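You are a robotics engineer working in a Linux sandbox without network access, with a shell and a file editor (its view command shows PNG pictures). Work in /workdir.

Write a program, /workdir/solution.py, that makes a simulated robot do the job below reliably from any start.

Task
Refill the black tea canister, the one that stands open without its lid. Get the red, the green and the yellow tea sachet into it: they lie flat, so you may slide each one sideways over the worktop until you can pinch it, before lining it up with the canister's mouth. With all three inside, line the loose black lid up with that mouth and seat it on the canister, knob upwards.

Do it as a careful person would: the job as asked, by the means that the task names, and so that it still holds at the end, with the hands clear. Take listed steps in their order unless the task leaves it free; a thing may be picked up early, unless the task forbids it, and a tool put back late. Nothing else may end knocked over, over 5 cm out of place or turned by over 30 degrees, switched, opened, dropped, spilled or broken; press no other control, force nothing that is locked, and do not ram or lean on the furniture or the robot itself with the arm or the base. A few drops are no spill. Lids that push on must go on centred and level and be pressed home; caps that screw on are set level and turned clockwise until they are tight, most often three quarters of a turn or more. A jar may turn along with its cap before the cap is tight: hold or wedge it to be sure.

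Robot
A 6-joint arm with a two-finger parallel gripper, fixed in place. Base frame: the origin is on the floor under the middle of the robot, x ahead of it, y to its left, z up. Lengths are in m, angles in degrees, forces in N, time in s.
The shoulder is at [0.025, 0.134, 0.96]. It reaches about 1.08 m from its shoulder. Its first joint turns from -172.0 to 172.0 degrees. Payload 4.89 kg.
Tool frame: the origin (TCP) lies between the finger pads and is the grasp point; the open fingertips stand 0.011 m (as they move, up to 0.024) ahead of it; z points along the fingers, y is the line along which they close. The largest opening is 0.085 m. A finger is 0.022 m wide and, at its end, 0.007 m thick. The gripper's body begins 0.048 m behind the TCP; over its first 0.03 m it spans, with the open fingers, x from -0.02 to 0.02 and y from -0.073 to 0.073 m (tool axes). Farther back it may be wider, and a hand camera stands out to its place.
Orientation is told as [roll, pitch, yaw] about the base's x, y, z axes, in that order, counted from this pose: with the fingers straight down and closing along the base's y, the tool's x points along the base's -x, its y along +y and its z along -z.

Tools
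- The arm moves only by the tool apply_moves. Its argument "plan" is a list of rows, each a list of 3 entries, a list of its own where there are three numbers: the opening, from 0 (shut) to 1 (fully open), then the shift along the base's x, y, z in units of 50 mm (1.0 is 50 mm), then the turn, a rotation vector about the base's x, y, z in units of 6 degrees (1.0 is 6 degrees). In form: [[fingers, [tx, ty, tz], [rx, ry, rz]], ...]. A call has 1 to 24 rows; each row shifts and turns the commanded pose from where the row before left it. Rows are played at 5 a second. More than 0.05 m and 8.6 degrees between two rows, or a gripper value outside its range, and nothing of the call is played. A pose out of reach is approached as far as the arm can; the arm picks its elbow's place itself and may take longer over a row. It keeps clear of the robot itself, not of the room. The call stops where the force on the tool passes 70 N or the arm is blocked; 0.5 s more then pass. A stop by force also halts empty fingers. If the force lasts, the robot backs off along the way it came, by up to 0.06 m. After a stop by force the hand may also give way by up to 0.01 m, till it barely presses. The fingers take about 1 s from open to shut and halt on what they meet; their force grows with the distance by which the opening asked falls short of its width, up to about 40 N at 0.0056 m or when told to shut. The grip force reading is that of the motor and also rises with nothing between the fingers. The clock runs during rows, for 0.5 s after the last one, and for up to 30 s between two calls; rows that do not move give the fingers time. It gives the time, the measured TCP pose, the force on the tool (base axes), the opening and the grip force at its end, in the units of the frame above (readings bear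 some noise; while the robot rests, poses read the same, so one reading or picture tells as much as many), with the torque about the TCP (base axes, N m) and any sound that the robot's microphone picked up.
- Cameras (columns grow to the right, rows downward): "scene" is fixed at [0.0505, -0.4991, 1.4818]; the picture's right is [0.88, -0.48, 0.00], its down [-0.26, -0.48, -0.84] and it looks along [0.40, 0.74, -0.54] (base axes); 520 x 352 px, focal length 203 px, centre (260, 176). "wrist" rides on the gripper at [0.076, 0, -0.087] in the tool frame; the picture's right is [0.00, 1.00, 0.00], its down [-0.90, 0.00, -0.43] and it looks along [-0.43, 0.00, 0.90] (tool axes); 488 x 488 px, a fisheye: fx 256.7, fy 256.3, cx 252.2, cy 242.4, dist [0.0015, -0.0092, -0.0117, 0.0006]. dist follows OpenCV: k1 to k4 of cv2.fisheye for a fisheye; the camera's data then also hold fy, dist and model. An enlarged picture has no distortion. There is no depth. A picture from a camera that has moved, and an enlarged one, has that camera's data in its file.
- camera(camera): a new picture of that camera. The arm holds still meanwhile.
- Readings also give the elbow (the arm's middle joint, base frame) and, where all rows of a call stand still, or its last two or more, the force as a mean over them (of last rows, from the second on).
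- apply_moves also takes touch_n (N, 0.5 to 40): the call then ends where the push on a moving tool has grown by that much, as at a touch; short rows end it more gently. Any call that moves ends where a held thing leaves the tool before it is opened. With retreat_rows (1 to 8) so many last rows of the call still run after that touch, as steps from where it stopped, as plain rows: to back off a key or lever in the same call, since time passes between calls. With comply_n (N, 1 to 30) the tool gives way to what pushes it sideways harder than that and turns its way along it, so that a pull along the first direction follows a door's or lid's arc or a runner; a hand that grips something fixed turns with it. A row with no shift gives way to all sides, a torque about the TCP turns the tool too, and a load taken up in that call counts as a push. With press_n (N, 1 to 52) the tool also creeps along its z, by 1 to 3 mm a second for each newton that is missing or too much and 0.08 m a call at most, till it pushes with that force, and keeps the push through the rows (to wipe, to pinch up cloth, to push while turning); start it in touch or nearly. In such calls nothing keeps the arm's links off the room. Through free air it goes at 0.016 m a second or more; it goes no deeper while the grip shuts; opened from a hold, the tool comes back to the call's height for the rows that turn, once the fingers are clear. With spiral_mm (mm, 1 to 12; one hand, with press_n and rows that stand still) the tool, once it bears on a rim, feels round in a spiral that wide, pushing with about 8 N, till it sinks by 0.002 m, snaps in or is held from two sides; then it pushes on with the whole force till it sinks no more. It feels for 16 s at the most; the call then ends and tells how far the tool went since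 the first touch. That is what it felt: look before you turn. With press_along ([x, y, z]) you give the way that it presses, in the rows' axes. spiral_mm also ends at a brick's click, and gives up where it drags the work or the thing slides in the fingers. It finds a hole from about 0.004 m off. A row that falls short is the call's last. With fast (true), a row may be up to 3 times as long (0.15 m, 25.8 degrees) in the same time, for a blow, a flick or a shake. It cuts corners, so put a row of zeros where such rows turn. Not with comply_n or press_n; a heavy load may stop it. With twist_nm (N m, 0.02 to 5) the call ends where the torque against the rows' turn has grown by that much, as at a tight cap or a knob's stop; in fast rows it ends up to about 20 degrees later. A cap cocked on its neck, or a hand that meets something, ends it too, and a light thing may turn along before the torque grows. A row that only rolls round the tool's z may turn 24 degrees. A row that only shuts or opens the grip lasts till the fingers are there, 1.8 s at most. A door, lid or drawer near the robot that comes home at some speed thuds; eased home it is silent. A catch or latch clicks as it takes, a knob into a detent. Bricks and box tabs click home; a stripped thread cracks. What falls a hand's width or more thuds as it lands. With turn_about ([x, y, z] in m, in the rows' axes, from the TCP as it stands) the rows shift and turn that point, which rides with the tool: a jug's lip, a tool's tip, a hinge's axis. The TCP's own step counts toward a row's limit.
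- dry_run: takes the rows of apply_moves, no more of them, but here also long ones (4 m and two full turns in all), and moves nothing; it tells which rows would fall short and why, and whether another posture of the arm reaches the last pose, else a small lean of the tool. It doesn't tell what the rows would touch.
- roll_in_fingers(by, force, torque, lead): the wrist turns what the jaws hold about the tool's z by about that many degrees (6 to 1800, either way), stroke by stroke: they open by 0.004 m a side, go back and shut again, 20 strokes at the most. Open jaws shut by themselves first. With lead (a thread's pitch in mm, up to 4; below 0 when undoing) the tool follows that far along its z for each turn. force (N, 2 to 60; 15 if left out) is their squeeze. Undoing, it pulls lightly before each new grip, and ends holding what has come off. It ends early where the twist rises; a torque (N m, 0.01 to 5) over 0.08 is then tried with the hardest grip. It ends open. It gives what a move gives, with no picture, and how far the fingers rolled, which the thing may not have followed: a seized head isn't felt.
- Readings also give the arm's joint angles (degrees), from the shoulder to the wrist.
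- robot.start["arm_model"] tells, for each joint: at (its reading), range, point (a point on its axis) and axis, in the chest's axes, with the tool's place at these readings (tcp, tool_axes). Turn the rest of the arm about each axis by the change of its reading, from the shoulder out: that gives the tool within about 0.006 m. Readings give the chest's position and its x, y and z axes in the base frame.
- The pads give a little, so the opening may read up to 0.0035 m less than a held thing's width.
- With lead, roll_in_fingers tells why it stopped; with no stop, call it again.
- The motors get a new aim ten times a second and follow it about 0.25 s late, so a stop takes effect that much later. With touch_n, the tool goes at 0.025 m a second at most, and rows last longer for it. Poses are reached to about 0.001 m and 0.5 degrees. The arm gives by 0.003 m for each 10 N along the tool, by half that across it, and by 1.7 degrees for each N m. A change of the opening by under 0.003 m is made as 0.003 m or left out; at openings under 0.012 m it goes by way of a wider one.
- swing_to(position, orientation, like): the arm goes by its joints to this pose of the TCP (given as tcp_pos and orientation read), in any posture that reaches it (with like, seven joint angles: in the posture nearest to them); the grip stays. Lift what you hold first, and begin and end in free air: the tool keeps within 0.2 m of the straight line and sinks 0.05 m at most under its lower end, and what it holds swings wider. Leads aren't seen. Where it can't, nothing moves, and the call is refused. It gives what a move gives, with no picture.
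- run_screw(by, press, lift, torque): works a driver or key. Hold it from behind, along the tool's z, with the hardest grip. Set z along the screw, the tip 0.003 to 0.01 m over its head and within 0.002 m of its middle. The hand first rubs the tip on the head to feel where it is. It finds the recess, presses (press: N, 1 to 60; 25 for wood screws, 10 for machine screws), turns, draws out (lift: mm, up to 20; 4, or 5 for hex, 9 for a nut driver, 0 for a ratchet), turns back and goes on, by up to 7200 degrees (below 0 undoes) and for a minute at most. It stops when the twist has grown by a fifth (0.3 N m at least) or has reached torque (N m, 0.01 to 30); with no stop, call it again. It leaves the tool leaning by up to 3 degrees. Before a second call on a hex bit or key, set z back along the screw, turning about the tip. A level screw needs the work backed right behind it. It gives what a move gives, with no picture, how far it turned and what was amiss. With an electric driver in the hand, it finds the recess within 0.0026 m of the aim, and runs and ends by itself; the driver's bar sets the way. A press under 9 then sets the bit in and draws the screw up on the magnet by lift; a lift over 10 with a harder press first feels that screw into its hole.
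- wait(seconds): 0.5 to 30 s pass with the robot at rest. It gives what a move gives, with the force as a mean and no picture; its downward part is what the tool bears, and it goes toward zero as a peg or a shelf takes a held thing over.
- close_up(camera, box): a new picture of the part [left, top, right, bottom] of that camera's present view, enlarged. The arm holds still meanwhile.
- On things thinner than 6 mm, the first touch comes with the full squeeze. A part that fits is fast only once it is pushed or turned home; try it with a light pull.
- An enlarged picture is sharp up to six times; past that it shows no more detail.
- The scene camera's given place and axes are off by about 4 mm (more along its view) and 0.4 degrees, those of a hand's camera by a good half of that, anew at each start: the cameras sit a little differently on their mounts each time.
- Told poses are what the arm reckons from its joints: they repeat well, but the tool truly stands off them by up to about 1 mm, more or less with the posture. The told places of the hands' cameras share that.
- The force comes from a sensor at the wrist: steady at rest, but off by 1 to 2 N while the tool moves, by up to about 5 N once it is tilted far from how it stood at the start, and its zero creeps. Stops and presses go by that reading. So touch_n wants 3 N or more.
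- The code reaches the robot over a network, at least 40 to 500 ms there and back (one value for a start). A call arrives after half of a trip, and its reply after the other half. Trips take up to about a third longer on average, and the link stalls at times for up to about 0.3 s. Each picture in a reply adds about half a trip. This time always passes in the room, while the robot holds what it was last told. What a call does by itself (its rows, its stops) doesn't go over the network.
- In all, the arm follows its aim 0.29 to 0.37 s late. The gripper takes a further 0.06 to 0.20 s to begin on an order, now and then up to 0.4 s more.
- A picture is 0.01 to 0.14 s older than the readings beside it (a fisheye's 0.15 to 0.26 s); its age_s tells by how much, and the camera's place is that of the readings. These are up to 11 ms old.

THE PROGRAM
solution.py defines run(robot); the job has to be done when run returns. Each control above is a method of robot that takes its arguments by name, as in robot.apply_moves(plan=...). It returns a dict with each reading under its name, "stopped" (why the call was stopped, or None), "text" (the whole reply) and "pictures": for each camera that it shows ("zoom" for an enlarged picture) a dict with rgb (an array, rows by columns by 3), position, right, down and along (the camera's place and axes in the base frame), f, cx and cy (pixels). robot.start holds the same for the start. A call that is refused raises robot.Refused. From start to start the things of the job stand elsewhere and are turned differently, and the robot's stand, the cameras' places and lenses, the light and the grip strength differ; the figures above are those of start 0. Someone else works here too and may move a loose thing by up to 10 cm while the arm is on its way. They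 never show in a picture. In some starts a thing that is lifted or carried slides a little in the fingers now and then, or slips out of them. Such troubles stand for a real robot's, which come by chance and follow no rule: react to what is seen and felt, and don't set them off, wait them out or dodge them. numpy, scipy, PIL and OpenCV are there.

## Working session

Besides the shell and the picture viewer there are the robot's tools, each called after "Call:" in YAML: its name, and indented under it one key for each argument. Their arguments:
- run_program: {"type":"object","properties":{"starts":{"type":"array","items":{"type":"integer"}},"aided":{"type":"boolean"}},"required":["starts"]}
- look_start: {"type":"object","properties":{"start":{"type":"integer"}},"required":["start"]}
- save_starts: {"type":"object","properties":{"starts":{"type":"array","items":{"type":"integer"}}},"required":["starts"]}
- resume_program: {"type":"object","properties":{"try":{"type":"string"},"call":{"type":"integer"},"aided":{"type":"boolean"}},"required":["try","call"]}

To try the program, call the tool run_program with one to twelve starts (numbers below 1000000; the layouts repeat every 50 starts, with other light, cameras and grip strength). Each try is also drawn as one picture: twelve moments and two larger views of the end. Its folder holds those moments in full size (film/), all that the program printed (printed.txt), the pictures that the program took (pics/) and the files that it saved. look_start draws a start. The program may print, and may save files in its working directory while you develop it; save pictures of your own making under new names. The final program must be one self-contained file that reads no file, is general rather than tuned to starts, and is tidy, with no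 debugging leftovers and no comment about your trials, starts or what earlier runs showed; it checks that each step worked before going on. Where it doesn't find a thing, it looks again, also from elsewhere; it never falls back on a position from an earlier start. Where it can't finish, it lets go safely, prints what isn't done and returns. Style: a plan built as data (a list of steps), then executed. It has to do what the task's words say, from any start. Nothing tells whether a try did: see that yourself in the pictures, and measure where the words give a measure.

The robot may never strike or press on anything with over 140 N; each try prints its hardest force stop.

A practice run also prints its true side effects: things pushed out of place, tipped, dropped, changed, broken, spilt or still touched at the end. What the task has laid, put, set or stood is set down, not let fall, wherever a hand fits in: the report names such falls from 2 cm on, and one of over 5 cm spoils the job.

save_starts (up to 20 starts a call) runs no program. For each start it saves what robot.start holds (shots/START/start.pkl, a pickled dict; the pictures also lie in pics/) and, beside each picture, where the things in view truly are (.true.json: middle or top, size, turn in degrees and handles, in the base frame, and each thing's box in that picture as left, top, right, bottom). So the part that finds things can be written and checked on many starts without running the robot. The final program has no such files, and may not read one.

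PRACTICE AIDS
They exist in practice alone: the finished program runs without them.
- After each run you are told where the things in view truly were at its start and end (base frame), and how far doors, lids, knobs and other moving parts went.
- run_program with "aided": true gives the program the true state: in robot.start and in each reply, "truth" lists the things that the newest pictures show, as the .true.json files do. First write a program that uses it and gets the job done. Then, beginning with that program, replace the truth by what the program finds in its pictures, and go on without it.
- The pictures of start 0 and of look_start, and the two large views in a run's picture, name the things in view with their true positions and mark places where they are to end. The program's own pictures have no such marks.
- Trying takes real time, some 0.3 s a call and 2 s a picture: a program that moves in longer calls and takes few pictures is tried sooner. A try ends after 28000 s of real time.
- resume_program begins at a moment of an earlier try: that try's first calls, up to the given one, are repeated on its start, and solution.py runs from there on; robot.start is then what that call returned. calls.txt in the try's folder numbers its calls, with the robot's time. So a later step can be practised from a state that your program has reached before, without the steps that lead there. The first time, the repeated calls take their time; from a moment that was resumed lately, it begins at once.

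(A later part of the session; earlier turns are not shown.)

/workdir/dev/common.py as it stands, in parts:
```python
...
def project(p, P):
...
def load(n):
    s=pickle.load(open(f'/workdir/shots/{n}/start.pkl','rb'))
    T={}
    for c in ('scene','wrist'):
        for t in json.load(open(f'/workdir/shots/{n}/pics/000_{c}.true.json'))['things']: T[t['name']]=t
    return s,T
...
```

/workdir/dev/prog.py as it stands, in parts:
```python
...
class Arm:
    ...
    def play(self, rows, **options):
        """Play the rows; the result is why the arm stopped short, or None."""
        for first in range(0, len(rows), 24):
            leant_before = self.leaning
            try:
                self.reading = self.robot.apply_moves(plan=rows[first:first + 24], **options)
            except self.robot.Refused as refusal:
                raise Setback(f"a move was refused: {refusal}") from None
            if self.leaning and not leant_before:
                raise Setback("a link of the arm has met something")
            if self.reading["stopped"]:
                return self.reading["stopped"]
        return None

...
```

Call:
run_program:
  starts: [47,48,49,91,241,286,337,390,442,493,544,596]

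```text
start 47: the program ran to its end; ended at 251 s after 109 calls; force stops 0; side effects: none; picture: runs/038_start47/film.png
truly, at the start (base frame, m): black tea sachet middle [0.559, 0.361, 0.912], turned -16.0 degrees; tea canister middle [0.814, 0.517, 0.982], turned -45.0 degrees; green tea sachet middle [0.643, 0.513, 0.912], turned 136.0 degrees; camomile sachet middle [0.756, 0.363, 0.912], turned 62.0 degrees; tea canister lid middle [0.815, 0.184, 0.934], turned 138.0 degrees
truly, at the end (base frame, m): tea canister middle [0.814, 0.514, 0.982], turned -46.0 degrees; tea canister lid middle [0.812, 0.514, 1.071], turned 138.0 degrees; sugar canister lid middle [1.025, 0.46, 1.071], turned -45.0 degrees; sugar canister middle [1.025, 0.46, 0.982], turned -45.0 degrees; coffee canister lid middle [1.138, 0.361, 1.071], turned -45.0 degrees; kettle switch middle [0.973, 0.077, 0.948], turned to 0.0 degrees (shut 0.0, open 14.0); kettle lid middle [1.078, 0.045, 1.125], turned to -0.0 degrees (shut 0.0, open 82.0)
truly, parts that move: dishwasher program dial turns from 0 (shut) to 240 (open) degrees: -0 at the start, -0 to -0 on the way, -0 at the end; kettle lid turns from 0 (shut) to 82 (open) degrees: -0 at the start, -0 to -0 on the way, -0 at the end; kettle switch turns from 0 (shut) to 14 (open) degrees: 0 at the start, 0 to 0 on the way, 0 at the end; right sink cupboard door turns from 0 (shut) to 95 (open) degrees: 0 at the start, 0 to 0 on the way, 0 at the end
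Done: the worktop is surveyed.
Done: the red sachet is in the canister.
Done: the green sachet is in the canister.
Done: the yellow sachet is in the canister.
Done: the lid is seated.
Done: the hand is clear.

start 48: the program ran to its end; ended at 433 s after 177 calls; force stops 0; side effects: none; picture: runs/038_start48/film.png
truly, at the start (base frame, m): black tea sachet middle [0.485, 0.4, 0.912], turned -49.0 degrees; tea canister middle [0.694, 0.536, 0.982], turned -116.0 degrees; green tea sachet middle [0.549, 0.469, 0.912], turned 118.0 degrees; camomile sachet middle [0.769, 0.387, 0.912], turned -135.0 degrees; tea canister lid middle [0.677, 0.275, 0.934], turned -55.0 degrees
truly, at the end (base frame, m): tea canister middle [0.693, 0.532, 0.982], turned -118.0 degrees; tea canister lid middle [0.691, 0.531, 1.071], turned -57.0 degrees; sugar canister lid middle [0.955, 0.53, 1.071], turned -45.0 degrees; sugar canister middle [0.955, 0.53, 0.982], turned -45.0 degrees; coffee canister lid middle [1.068, 0.431, 1.071], turned -45.0 degrees; kettle switch middle [0.902, 0.148, 0.948], turned to 0.0 degrees (shut 0.0, open 14.0); kettle lid middle [1.008, 0.116, 1.125], turned to -0.0 degrees (shut 0.0, open 82.0)
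truly, parts that move: dishwasher program dial turns from 0 (shut) to 240 (open) degrees: -0 at the start, -0 to -0 on the way, -0 at the end; kettle switch turns from 0 (shut) to 14 (open) degrees: 0 at the start, 0 to 0 on the way, 0 at the end; kettle lid turns from 0 (shut) to 82 (open) degrees: -0 at the start, -0 to -0 on the way, -0 at the end; dishwasher power button slides from 0 (shut) to 2 (open) mm: -0 at the start, -0 to -0 on the way, -0 at the end; right sink cupboard door turns from 0 (shut) to 95 (open) degrees: 0 at the start, 0 to 0 on the way, 0 at the end
Done: the worktop is surveyed.
Setback: a move ended early: stopped in row 13: the held thing left the tool; the commanded pose is now the measured one.
Setback: a move ended early: stopped in row 5: the held thing left the tool; the commanded pose is now the measured one.
Done: the red sachet is in the canister.
Done: the green sachet is in the canister.
Setback: a move ended early: stopped in row 13: the held thing left the tool; the commanded pose is now the measured one.
Done: the yellow sachet is in the canister.
Done: the lid is seated.
Done: the hand is clear.

start 49: the program ran to its end; ended at 235 s after 107 calls; force stops 0; side effects: none; picture: runs/038_start49/film.png
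truly, at the start (base frame, m): black tea sachet middle [0.503, 0.388, 0.912], turned 55.0 degrees; tea canister middle [0.717, 0.473, 0.982], turned 113.0 degrees; green tea sachet middle [0.662, 0.207, 0.912], turned -24.0 degrees; camomile sachet middle [0.565, 0.305, 0.912], turned 42.0 degrees; tea canister lid middle [0.888, 0.259, 0.934], turned 97.0 degrees
truly, at the end (base frame, m): tea canister middle [0.716, 0.47, 0.982], turned 113.0 degrees; tea canister lid middle [0.715, 0.47, 1.071], turned 98.0 degrees; sugar canister lid middle [1.025, 0.46, 1.071], turned -45.0 degrees; sugar canister middle [1.025, 0.46, 0.982], turned -45.0 degrees; coffee canister lid middle [1.138, 0.361, 1.071], turned -45.0 degrees; kettle switch middle [0.973, 0.077, 0.948], turned to 0.0 degrees (shut 0.0, open 14.0); kettle lid middle [1.078, 0.046, 1.125], turned to -0.0 degrees (shut 0.0, open 82.0)
truly, parts that move: dishwasher program dial turns from 0 (shut) to 240 (open) degrees: -0 at the start, -0 to -0 on the way, -0 at the end; kettle lid turns from 0 (shut) to 82 (open) degrees: -0 at the start, -0 to -0 on the way, -0 at the end; kettle switch turns from 0 (shut) to 14 (open) degrees: 0 at the start, 0 to 0 on the way, 0 at the end; right sink cupboard door turns from 0 (shut) to 95 (open) degrees: 0 at the start, 0 to 0 on the way, 0 at the end
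Done: the worktop is surveyed.
Done: the red sachet is in the canister.
Done: the green sachet is in the canister.
Done: the yellow sachet is in the canister.
Done: the lid is seated.
Done: the hand is clear.

start 91: the program ran to its end; ended at 347 s after 130 calls; force stops 0; side effects: none; picture: runs/038_start91/film.png
truly, at the start (base frame, m): black tea sachet middle [0.67, 0.552, 0.912], turned -56.0 degrees; tea canister middle [0.818, 0.521, 0.982], turned -45.0 degrees; green tea sachet middle [0.595, 0.417, 0.912], turned -128.0 degrees; camomile sachet middle [0.774, 0.364, 0.912], turned -98.0 degrees; tea canister lid middle [0.953, 0.231, 0.934], turned -65.0 degrees
truly, at the end (base frame, m): tea canister middle [0.815, 0.519, 0.982], turned -44.0 degrees; tea canister lid middle [0.814, 0.518, 1.071], turned -63.0 degrees; sugar canister lid middle [1.025, 0.46, 1.071], turned -45.0 degrees; sugar canister middle [1.025, 0.46, 0.982], turned -45.0 degrees; coffee canister lid middle [1.138, 0.361, 1.071], turned -45.0 degrees; kettle switch middle [0.973, 0.077, 0.948], turned to 0.0 degrees (shut 0.0, open 14.0); kettle lid middle [1.078, 0.045, 1.125], turned to -0.0 degrees (shut 0.0, open 82.0)
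truly, parts that move: dishwasher program dial turns from 0 (shut) to 240 (open) degrees: -0 at the start, -0 to -0 on the way, -0 at the end; kettle switch turns from 0 (shut) to 14 (open) degrees: 0 at the start, 0 to 0 on the way, 0 at the end; kettle lid turns from 0 (shut) to 82 (open) degrees: -0 at the start, -0 to -0 on the way, -0 at the end; right sink cupboard door turns from 0 (shut) to 95 (open) degrees: 0 at the start, 0 to 0 on the way, 0 at the end
Done: the worktop is surveyed.
Done: the red sachet is in the canister.
Done: the green sachet is in the canister.
Done: the yellow sachet is in the canister.
Done: the lid is seated.
Done: the hand is clear.

start 241: the program ran to its end; ended at 411 s after 157 calls; force stops 0; side effects: none; picture: runs/038_start241/film.png
truly, at the start (base frame, m): black tea sachet middle [0.67, 0.552, 0.912], turned -56.0 degrees; tea canister middle [0.818, 0.521, 0.982], turned -45.0 degrees; green tea sachet middle [0.595, 0.417, 0.912], turned -128.0 degrees; camomile sachet middle [0.774, 0.364, 0.912], turned -98.0 degrees; tea canister lid middle [0.953, 0.231, 0.934], turned -65.0 degrees
truly, at the end (base frame, m): tea canister middle [0.817, 0.518, 0.982], turned -46.0 degrees; tea canister lid middle [0.817, 0.517, 1.071], turned -61.0 degrees; sugar canister lid middle [1.025, 0.46, 1.071], turned -45.0 degrees; sugar canister middle [1.025, 0.46, 0.982], turned -45.0 degrees; coffee canister lid middle [1.138, 0.361, 1.071], turned -45.0 degrees; kettle switch middle [0.973, 0.077, 0.948], turned to 0.0 degrees (shut 0.0, open 14.0); kettle lid middle [1.078, 0.046, 1.125], turned to -0.0 degrees (shut 0.0, open 82.0)
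truly, parts that move: dishwasher program dial turns from 0 (shut) to 240 (open) degrees: -0 at the start, -0 to -0 on the way, -0 at the end; kettle switch turns from 0 (shut) to 14 (open) degrees: 0 at the start, 0 to 0 on the way, 0 at the end; kettle lid turns from 0 (shut) to 82 (open) degrees: -0 at the start, -0 to -0 on the way, -0 at the end; right sink cupboard door turns from 0 (shut) to 95 (open) degrees: 0 at the start, 0 to 0 on the way, 0 at the end
Done: the worktop is surveyed.
Setback: a finger came down on something beside the red sachet.
Setback: a finger came down on something beside the red sachet.
Done: the red sachet is in the canister.
Done: the green sachet is in the canister.
Done: the yellow sachet is in the canister.
Done: the lid is seated.
Done: the hand is clear.

start 286: the program ran to its end; ended at 353 s after 149 calls; force stops 0; side effects: none; picture: runs/038_start286/film.png
truly, at the start (base frame, m): black tea sachet middle [0.533, 0.381, 0.912], turned 11.0 degrees; tea canister middle [0.697, 0.467, 0.982], turned -115.0 degrees; green tea sachet middle [0.638, 0.302, 0.912], turned 108.0 degrees; camomile sachet middle [0.826, 0.365, 0.912], turned -165.0 degrees; tea canister lid middle [0.938, 0.239, 0.934], turned -138.0 degrees
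truly, at the end (base frame, m): tea canister middle [0.697, 0.464, 0.982], turned -115.0 degrees; tea canister lid middle [0.697, 0.463, 1.071], turned -80.0 degrees; sugar canister lid middle [0.99, 0.495, 1.071], turned -45.0 degrees; sugar canister middle [0.99, 0.495, 0.982], turned -45.0 degrees; coffee canister lid middle [1.103, 0.396, 1.071], turned -45.0 degrees; kettle switch middle [0.938, 0.113, 0.948], turned to 0.0 degrees (shut 0.0, open 14.0); kettle lid middle [1.043, 0.081, 1.125], turned to -0.0 degrees (shut 0.0, open 82.0)
truly, parts that move: dishwasher program dial turns from 0 (shut) to 240 (open) degrees: -0 at the start, -0 to -0 on the way, -0 at the end; kettle switch turns from 0 (shut) to 14 (open) degrees: 0 at the start, 0 to 0 on the way, 0 at the end; kettle lid turns from 0 (shut) to 82 (open) degrees: -0 at the start, -0 to -0 on the way, -0 at the end; dishwasher power button slides from 0 (shut) to 2 (open) mm: -0 at the start, -0 to -0 on the way, -0 at the end; right sink cupboard door turns from 0 (shut) to 95 (open) degrees: 0 at the start, 0 to 0 on the way, 0 at the end
Done: the worktop is surveyed.
Setback: a move ended early: stopped in row 12: the held thing left the tool; the commanded pose is now the measured one.
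Done: the red sachet is in the canister.
Setback: a move ended early: stopped in row 4: the held thing left the tool; the commanded pose is now the measured one.
Done: the green sachet is in the canister.
Done: the yellow sachet is in the canister.
Done: the lid is seated.
Done: the hand is clear.

start 337: the program ran to its end; ended at 248 s after 107 calls; force stops 0; side effects: none; picture: runs/038_start337/film.png
truly, at the start (base frame, m): black tea sachet middle [0.554, 0.412, 0.912], turned -179.0 degrees; tea canister middle [0.64, 0.554, 0.982], turned 60.0 degrees; green tea sachet middle [0.616, 0.277, 0.912], turned -139.0 degrees; camomile sachet middle [0.76, 0.427, 0.912], turned 18.0 degrees; tea canister lid middle [0.77, 0.137, 0.934], turned 29.0 degrees
truly, at the end (base frame, m): tea canister middle [0.641, 0.552, 0.982], turned 59.0 degrees; tea canister lid middle [0.641, 0.551, 1.071], turned 28.0 degrees; sugar canister lid middle [0.954, 0.46, 1.071], turned -45.0 degrees; sugar canister middle [0.954, 0.46, 0.982], turned -45.0 degrees; coffee canister lid middle [1.068, 0.361, 1.071], turned -45.0 degrees; kettle switch middle [0.902, 0.077, 0.948], turned to 0.0 degrees (shut 0.0, open 14.0); kettle lid middle [1.008, 0.046, 1.125], turned to -0.0 degrees (shut 0.0, open 82.0)
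truly, parts that move: dishwasher program dial turns from 0 (shut) to 240 (open) degrees: -0 at the start, -0 to -0 on the way, -0 at the end; kettle switch turns from 0 (shut) to 14 (open) degrees: 0 at the start, 0 to 0 on the way, 0 at the end; kettle lid turns from 0 (shut) to 82 (open) degrees: -0 at the start, -0 to -0 on the way, -0 at the end; dishwasher power button slides from 0 (shut) to 2 (open) mm: -0 at the start, -0 to -0 on the way, -0 at the end
Done: the worktop is surveyed.
Done: the red sachet is in the canister.
Done: the green sachet is in the canister.
Done: the yellow sachet is in the canister.
Done: the lid is seated.
Done: the hand is clear.

start 390: the program ran to its end; ended at 307 s after 125 calls; force stops 0; side effects: none; picture: runs/038_start390/film.png
truly, at the start (base frame, m): black tea sachet middle [0.692, 0.321, 0.912], turned -66.0 degrees; tea canister middle [0.73, 0.554, 0.982], turned 48.0 degrees; green tea sachet middle [0.561, 0.331, 0.912], turned 159.0 degrees; camomile sachet middle [0.845, 0.356, 0.912], turned 152.0 degrees; tea canister lid middle [0.956, 0.242, 0.934], turned -125.0 degrees
truly, at the end (base frame, m): tea canister middle [0.73, 0.551, 0.982], turned 47.0 degrees; tea canister lid middle [0.729, 0.551, 1.071], turned -112.0 degrees; sugar canister lid middle [1.025, 0.46, 1.071], turned -45.0 degrees; sugar canister middle [1.025, 0.46, 0.982], turned -45.0 degrees; coffee canister lid middle [1.138, 0.361, 1.071], turned -45.0 degrees; kettle switch middle [0.973, 0.077, 0.948], turned to 0.0 degrees (shut 0.0, open 14.0); kettle lid middle [1.078, 0.045, 1.125], turned to -0.0 degrees (shut 0.0, open 82.0)
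truly, parts that move: dishwasher program dial turns from 0 (shut) to 240 (open) degrees: -0 at the start, -0 to -0 on the way, -0 at the end; kettle switch turns from 0 (shut) to 14 (open) degrees: 0 at the start, 0 to 0 on the way, 0 at the end; kettle lid turns from 0 (shut) to 82 (open) degrees: -0 at the start, -0 to -0 on the way, -0 at the end; dishwasher power button slides from 0 (shut) to 2 (open) mm: -0 at the start, -0 to -0 on the way, -0 at the end; right sink cupboard door turns from 0 (shut) to 95 (open) degrees: 0 at the start, 0 to 0 on the way, 0 at the end
Done: the worktop is surveyed.
Done: the red sachet is in the canister.
Done: the green sachet is in the canister.
Done: the yellow sachet is in the canister.
Setback: a move ended early: stopped in row 6: the held thing left the tool; the commanded pose is now the measured one.
Done: the lid is seated.
Done: the hand is clear.

start 442: the program ran to its end; ended at 295 s after 109 calls; force stops 0; side effects: none; picture: runs/038_start442/film.png
truly, at the start (base frame, m): black tea sachet middle [0.649, 0.402, 0.912], turned -145.0 degrees; tea canister middle [0.771, 0.505, 0.982], turned -27.0 degrees; green tea sachet middle [0.826, 0.296, 0.912], turned -107.0 degrees; camomile sachet middle [0.933, 0.419, 0.912], turned -148.0 degrees; tea canister lid middle [0.925, 0.196, 0.934], turned 76.0 degrees
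truly, at the end (base frame, m): tea canister middle [0.769, 0.504, 0.982], turned -26.0 degrees; tea canister lid middle [0.769, 0.503, 1.071], turned 76.0 degrees; sugar canister lid middle [1.06, 0.495, 1.071], turned -45.0 degrees; sugar canister middle [1.06, 0.495, 0.982], turned -45.0 degrees; kettle switch middle [1.008, 0.113, 0.948], turned to 0.0 degrees (shut 0.0, open 14.0)
truly, parts that move: dishwasher program dial turns from 0 (shut) to 240 (open) degrees: -0 at the start, -0 to -0 on the way, -0 at the end; kettle switch turns from 0 (shut) to 14 (open) degrees: 0 at the start, 0 to 0 on the way, 0 at the end; kettle lid turns from 0 (shut) to 82 (open) degrees: -0 at the start, -0 to -0 on the way, -0 at the end; right sink cupboard door turns from 0 (shut) to 95 (open) degrees: 0 at the start, 0 to 0 on the way, 0 at the end
Done: the worktop is surveyed.
Done: the red sachet is in the canister.
Done: the green sachet is in the canister.
Done: the yellow sachet is in the canister.
Done: the lid is seated.
Done: the hand is clear.

start 493: the program ran to its end; ended at 277 s after 108 calls; force stops 0; side effects: none; picture: runs/038_start493/film.png
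truly, at the start (base frame, m): black tea sachet middle [0.573, 0.574, 0.912], turned 155.0 degrees; tea canister middle [0.763, 0.608, 0.982], turned -45.0 degrees; green tea sachet middle [0.632, 0.437, 0.912], turned -57.0 degrees; camomile sachet middle [0.797, 0.439, 0.912], turned 157.0 degrees; tea canister lid middle [0.89, 0.27, 0.934], turned 174.0 degrees
truly, at the end (base frame, m): tea canister middle [0.761, 0.606, 0.982], turned -44.0 degrees; tea canister lid middle [0.761, 0.605, 1.071], turned -155.0 degrees; sugar canister lid middle [0.954, 0.531, 1.071], turned -45.0 degrees; sugar canister middle [0.954, 0.531, 0.982], turned -45.0 degrees; coffee canister lid middle [1.068, 0.432, 1.071], turned -45.0 degrees; kettle switch middle [0.902, 0.148, 0.948], turned to 0.0 degrees (shut 0.0, open 14.0); kettle lid middle [1.008, 0.116, 1.125], turned to -0.0 degrees (shut 0.0, open 82.0)
truly, parts that move: dishwasher program dial turns from 0 (shut) to 240 (open) degrees: -0 at the start, -0 to -0 on the way, -0 at the end; kettle switch turns from 0 (shut) to 14 (open) degrees: 0 at the start, 0 to 0 on the way, 0 at the end; kettle lid turns from 0 (shut) to 82 (open) degrees: -0 at the start, -0 to -0 on the way, -0 at the end
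Done: the worktop is surveyed.
Done: the red sachet is in the canister.
Done: the green sachet is in the canister.
Done: the yellow sachet is in the canister.
Done: the lid is seated.
Done: the hand is clear.

start 544: the program ran to its end; ended at 517 s after 185 calls; force stops 0; side effects: none; picture: runs/038_start544/film.png
truly, at the start (base frame, m): black tea sachet middle [0.464, 0.417, 0.912], turned -174.0 degrees; tea canister middle [0.693, 0.591, 0.982], turned -88.0 degrees; green tea sachet middle [0.642, 0.301, 0.912], turned -105.0 degrees; camomile sachet middle [0.805, 0.453, 0.912], turned -70.0 degrees; tea canister lid middle [0.906, 0.289, 0.934], turned -13.0 degrees
truly, at the end (base frame, m): tea canister middle [0.693, 0.589, 0.982], turned -89.0 degrees; tea canister lid middle [0.693, 0.589, 1.071], turned -1.0 degrees; sugar canister lid middle [0.99, 0.495, 1.071], turned -45.0 degrees; sugar canister middle [0.99, 0.495, 0.982], turned -45.0 degrees; coffee canister lid middle [1.103, 0.396, 1.071], turned -45.0 degrees; kettle switch middle [0.938, 0.113, 0.948], turned to 0.0 degrees (shut 0.0, open 14.0); kettle lid middle [1.043, 0.081, 1.125], turned to -0.0 degrees (shut 0.0, open 82.0)
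truly, parts that move: dishwasher program dial turns from 0 (shut) to 240 (open) degrees: -0 at the start, -0 to -0 on the way, -0 at the end; kettle switch turns from 0 (shut) to 14 (open) degrees: 0 at the start, 0 to 0 on the way, 0 at the end; kettle lid turns from 0 (shut) to 82 (open) degrees: -0 at the start, -0 to -0 on the way, -0 at the end; right sink cupboard door turns from 0 (shut) to 95 (open) degrees: 0 at the start, 0 to 0 on the way, 0 at the end; dishwasher power button slides from 0 (shut) to 2 (open) mm: -0 at the start, -0 to -0 on the way, -0 at the end
Done: the worktop is surveyed.
Setback: a move ended early: stopped in row 7: the held thing left the tool; the commanded pose is now the measured one.
Setback: the red sachet has slipped from the fingers.
Done: the red sachet is in the canister.
Setback: the green sachet has slipped from the fingers.
Done: the green sachet is in the canister.
Setback: a move ended early: stopped in row 12: the held thing left the tool; the commanded pose is now the measured one.
Done: the yellow sachet is in the canister.
Done: the lid is seated.
Done: the hand is clear.

start 596: the program ran to its end; ended at 243 s after 106 calls; force stops 0; side effects: none; picture: runs/038_start596/film.png
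truly, at the start (base frame, m): black tea sachet middle [0.638, 0.507, 0.912], turned -171.0 degrees; tea canister middle [0.72, 0.383, 0.982], turned -45.0 degrees; green tea sachet middle [0.795, 0.27, 0.912], turned -63.0 degrees; camomile sachet middle [0.583, 0.314, 0.912], turned -64.0 degrees; tea canister lid middle [0.834, 0.112, 0.934], turned -23.0 degrees
truly, at the end (base frame, m): tea canister middle [0.722, 0.38, 0.982], turned -46.0 degrees; tea canister lid middle [0.721, 0.379, 1.071], turned -8.0 degrees; sugar canister lid middle [1.025, 0.46, 1.071], turned -45.0 degrees; sugar canister middle [1.025, 0.46, 0.982], turned -45.0 degrees; coffee canister lid middle [1.138, 0.361, 1.071], turned -45.0 degrees; kettle switch middle [0.973, 0.077, 0.948], turned to 0.0 degrees (shut 0.0, open 14.0); kettle lid middle [1.078, 0.046, 1.125], turned to -0.0 degrees (shut 0.0, open 82.0)
truly, parts that move: dishwasher program dial turns from 0 (shut) to 240 (open) degrees: -0 at the start, -0 to -0 on the way, -0 at the end; kettle switch turns from 0 (shut) to 14 (open) degrees: 0 at the start, 0 to 0 on the way, 0 at the end; kettle lid turns from 0 (shut) to 82 (open) degrees: -0 at the start, -0 to -0 on the way, -0 at the end; dishwasher power button slides from 0 (shut) to 2 (open) mm: -0 at the start, -0 to -0 on the way, -0 at the end; right sink cupboard door turns from 0 (shut) to 95 (open) degrees: 0 at the start, 0 to 0 on the way, 0 at the end
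Done: the worktop is surveyed.
Done: the red sachet is in the canister.
Done: the green sachet is in the canister.
Done: the yellow sachet is in the canister.
Done: the lid is seated.
Done: the hand is clear.
```

```bash
cd /workdir; rm -f dev/a.png dev/b.png; ls runs/038_start241/pics | grep png | tr '\n' ' '; echo; sed -n 1,75p runs/038_start241/calls.txt | sed 's/apply_moves/m/' | tr '\n' ';'; python3 - <<'E'
import cv2,numpy as np,os,json,glob
d='runs/038_start241/pics/'
ns=sorted(f for f in os.listdir(d) if f.endswith('wrist.png'))[5:21]
ims=[]
for n in ns:
    im=cv2.imread(d+n); im=cv2.resize(im,(400,400),interpolation=cv2.INTER_AREA)
    im=(255*(im/255.)**0.7).astype(np.uint8).copy(); cv2.putText(im,n[:3],(3,14),0,0.5,(0,255,255),1); ims.append(im)
cv2.imwrite('dev/a.png',np.vstack([np.hstack(ims[i:i+4]) for i in range(0,16,4)]))
import sys; sys.path.insert(0,'dev')
from common import project
C={47:(0.814,0.517),48:(0.694,0.536),49:(0.717,0.473),91:(0.818,0.521),241:(0.818,0.521),286:(0.697,0.467),337:(0.64,0.554),390:(0.73,0.554),442:(0.771,0.505),493:(0.763,0.608),544:(0.693,0.591),596:(0.72,0.383)}
rows=[]
for s,c in C.items():
    P=[]
    for f in sorted(glob.glob(f'runs/038_start{s}/pics/*_wrist.json')):
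        p=json.load(open(f))
        if np.linalg.norm(np.array(p['position'])-(*c,1.225))<0.015: P.append((f,p))
    t=[]
    for f,p in P[-3:]:
        u,v=project(p,np.array([*c,0.93])).round().astype(int)
        im=cv2.copyMakeBorder(cv2.imread(f[:-4]+'png'),100,100,100,100,0)[v+20:v+180,u+20:u+180].astype(np.float32)
        im=cv2.GaussianBlur(im,(0,0),1.2); m=np.percentile(im[45:115,45:115],99)
        im=(np.clip(im/m,0,1)*255).astype(np.uint8).copy(); cv2.putText(im,f'{s}',(3,14),0,0.5,(255,0,255),2); t.append(im)
    while len(t)<3: t.append(np.zeros((160,160,3),np.uint8))
    rows.append(np.hstack(t))
cv2.imwrite('dev/b.png',np.vstack([np.hstack(rows[i:i+3]) for i in range(0,12,3)]))
E
```

```text
000_scene.png 000_wrist.png 004_wrist.png 006_zoom.png 011_wrist.png 013_wrist.png 016_wrist.png 019_wrist.png 023_wrist.png 032_wrist.png 035_wrist.png 037_wrist.png 040_wrist.png 045_wrist.png 054_wrist.png 057_wrist.png 059_wrist.png 063_wrist.png 067_wrist.png 078_wrist.png 081_wrist.png 084_wrist.png 093_wrist.png 096_wrist.png 101_wrist.png 104_wrist.png 107_wrist.png 116_wrist.png 118_wrist.png 124_wrist.png 127_wrist.png 131_wrist.png 141_wrist.png 143_wrist.png 149_wrist.png 154_wrist.png 157_wrist.png 163_wrist.png 165_wrist.png 177_wrist.png 
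1 2.2 s m;2 5.9 s m;3 6.2 s camera;4 10.7 s m;5 10.9 s close_up;6 16.8 s m;7 18.2 s m;8 18.6 s camera;9 21.6 s m;10 21.9 s camera;11 25.0 s m;12 25.2 s camera;13 36.5 s m;14 36.8 s camera;15 39.9 s m;16 47.7 s m;17 47.9 s camera;18 51.5 s m;19 52.8 s m;20 54.8 s m;21 56.9 s m;22 59.1 s m;23 63.2 s m;24 63.5 s camera;25 66.6 s m;26 66.8 s camera;27 69.8 s m;28 70.1 s camera;29 80.7 s m;30 80.9 s camera;31 85.7 s m;32 93.4 s m;33 93.6 s camera;34 97.1 s m;35 98.6 s m;36 100.6 s m;37 102.7 s m;38 104.7 s m;39 108.8 s m;40 109.0 s camera;41 112.0 s m;42 112.3 s camera;43 115.3 s m;44 115.6 s camera;45 128.5 s m;46 130.9 s m;47 131.2 s camera;48 135.2 s m;49 141.5 s m;50 141.8 s camera;51 145.8 s m;52 148.1 s m;53 151.0 s m;54 154.6 s m;55 156.6 s m;56 158.1 s m;57 160.1 s m;58 163.1 s m;59 163.3 s camera;60 168.7 s m;61 168.9 s camera;62 177.6 s m;63 177.9 s camera;64 181.2 s m;65 183.0 s m;66 184.5 s m;67 186.9 s m;68 188.9 s m;69 195.2 s m;70 197.4 s m;71 197.6 s camera;72 200.7 s m;73 201.0 s camera;74 203.8 s m;75 206.1 s m;
```

View /workdir/dev/a.png

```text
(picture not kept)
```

View /workdir/dev/b.png

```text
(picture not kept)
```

```bash
cd /workdir; rm -f dev/a.png; md5sum solution.py runs/038_start*/solution.py | cut -c1-32 | sort | uniq -c; wc -l solution.py; grep -n -i -E "open\(|pickle|truth|debug|Recorder|trial" solution.py; for d in runs/038_start*; do echo "$d slips: $(grep -c -E 'left the tool|slipped' $d/printed.txt) not-done: $(grep -c 'NOT DONE' $d/printed.txt)"; done; python3 - <<'E'
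import cv2,numpy as np,json,glob,sys
sys.path.insert(0,'dev')
from common import project
rows=[]
for s,c in {47:(0.814,0.517),91:(0.818,0.521),241:(0.818,0.521),493:(0.763,0.608)}.items():
    t=[]
    for f in sorted(glob.glob(f'runs/038_start{s}/pics/*_wrist.json')):
        p=json.load(open(f))
        if np.linalg.norm(np.array(p['position'])-(*c,1.225))>0.015: continue
        u,v=project(p,np.array([*c,0.93])).round().astype(int)
        im=cv2.copyMakeBorder(cv2.imread(f[:-4]+'png'),100,100,100,100,0)[v+20:v+180,u+20:u+180].astype(np.float32)
        im=cv2.GaussianBlur(im,(0,0),1.5); m=np.percentile(im[45:115,45:115],99)
        im=(np.clip(im/m,0,1)*255).astype(np.uint8).copy(); cv2.putText(im,f'{s}',(3,14),0,0.5,(255,0,255),2); t.append(im)
    t=(t+[np.zeros((160,160,3),np.uint8)]*6)[:6]
    rows.append(np.hstack(t))
cv2.imwrite('dev/a.png',np.vstack(rows))
E
```

```text
     13 244ed8aa0475e0368be06c717432093d
1321 solution.py
runs/038_start241 slips: 0 not-done: 0
runs/038_start286 slips: 2 not-done: 0
runs/038_start337 slips: 0 not-done: 0
runs/038_start390 slips: 1 not-done: 0
runs/038_start442 slips: 0 not-done: 0
runs/038_start47 slips: 0 not-done: 0
runs/038_start48 slips: 3 not-done: 0
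runs/038_start49 slips: 0 not-done: 0
runs/038_start493 slips: 0 not-done: 0
runs/038_start544 slips: 4 not-done: 0
runs/038_start596 slips: 0 not-done: 0
runs/038_start91 slips: 0 not-done: 0
```

View /workdir/dev/a.png

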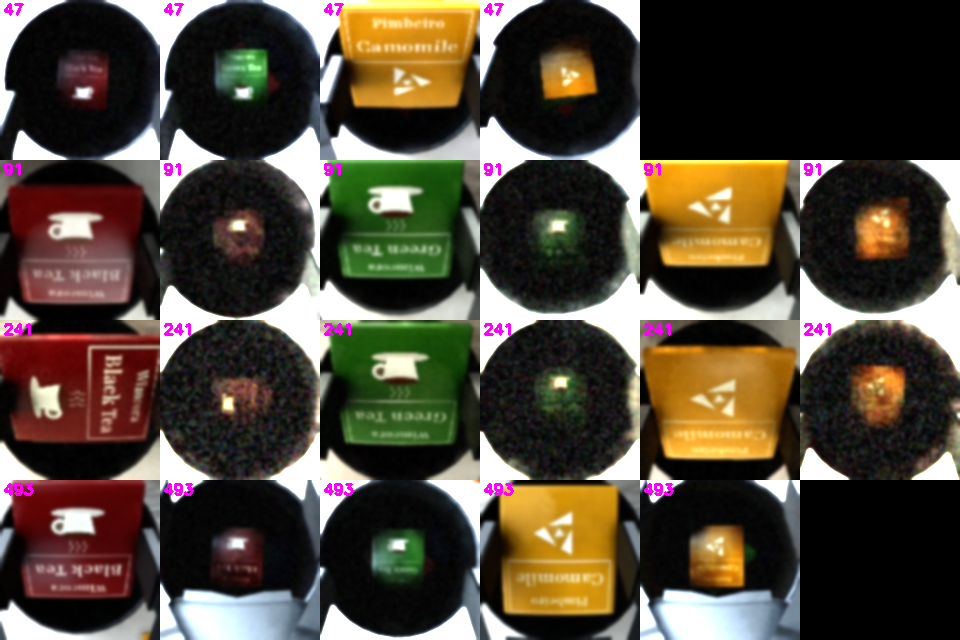

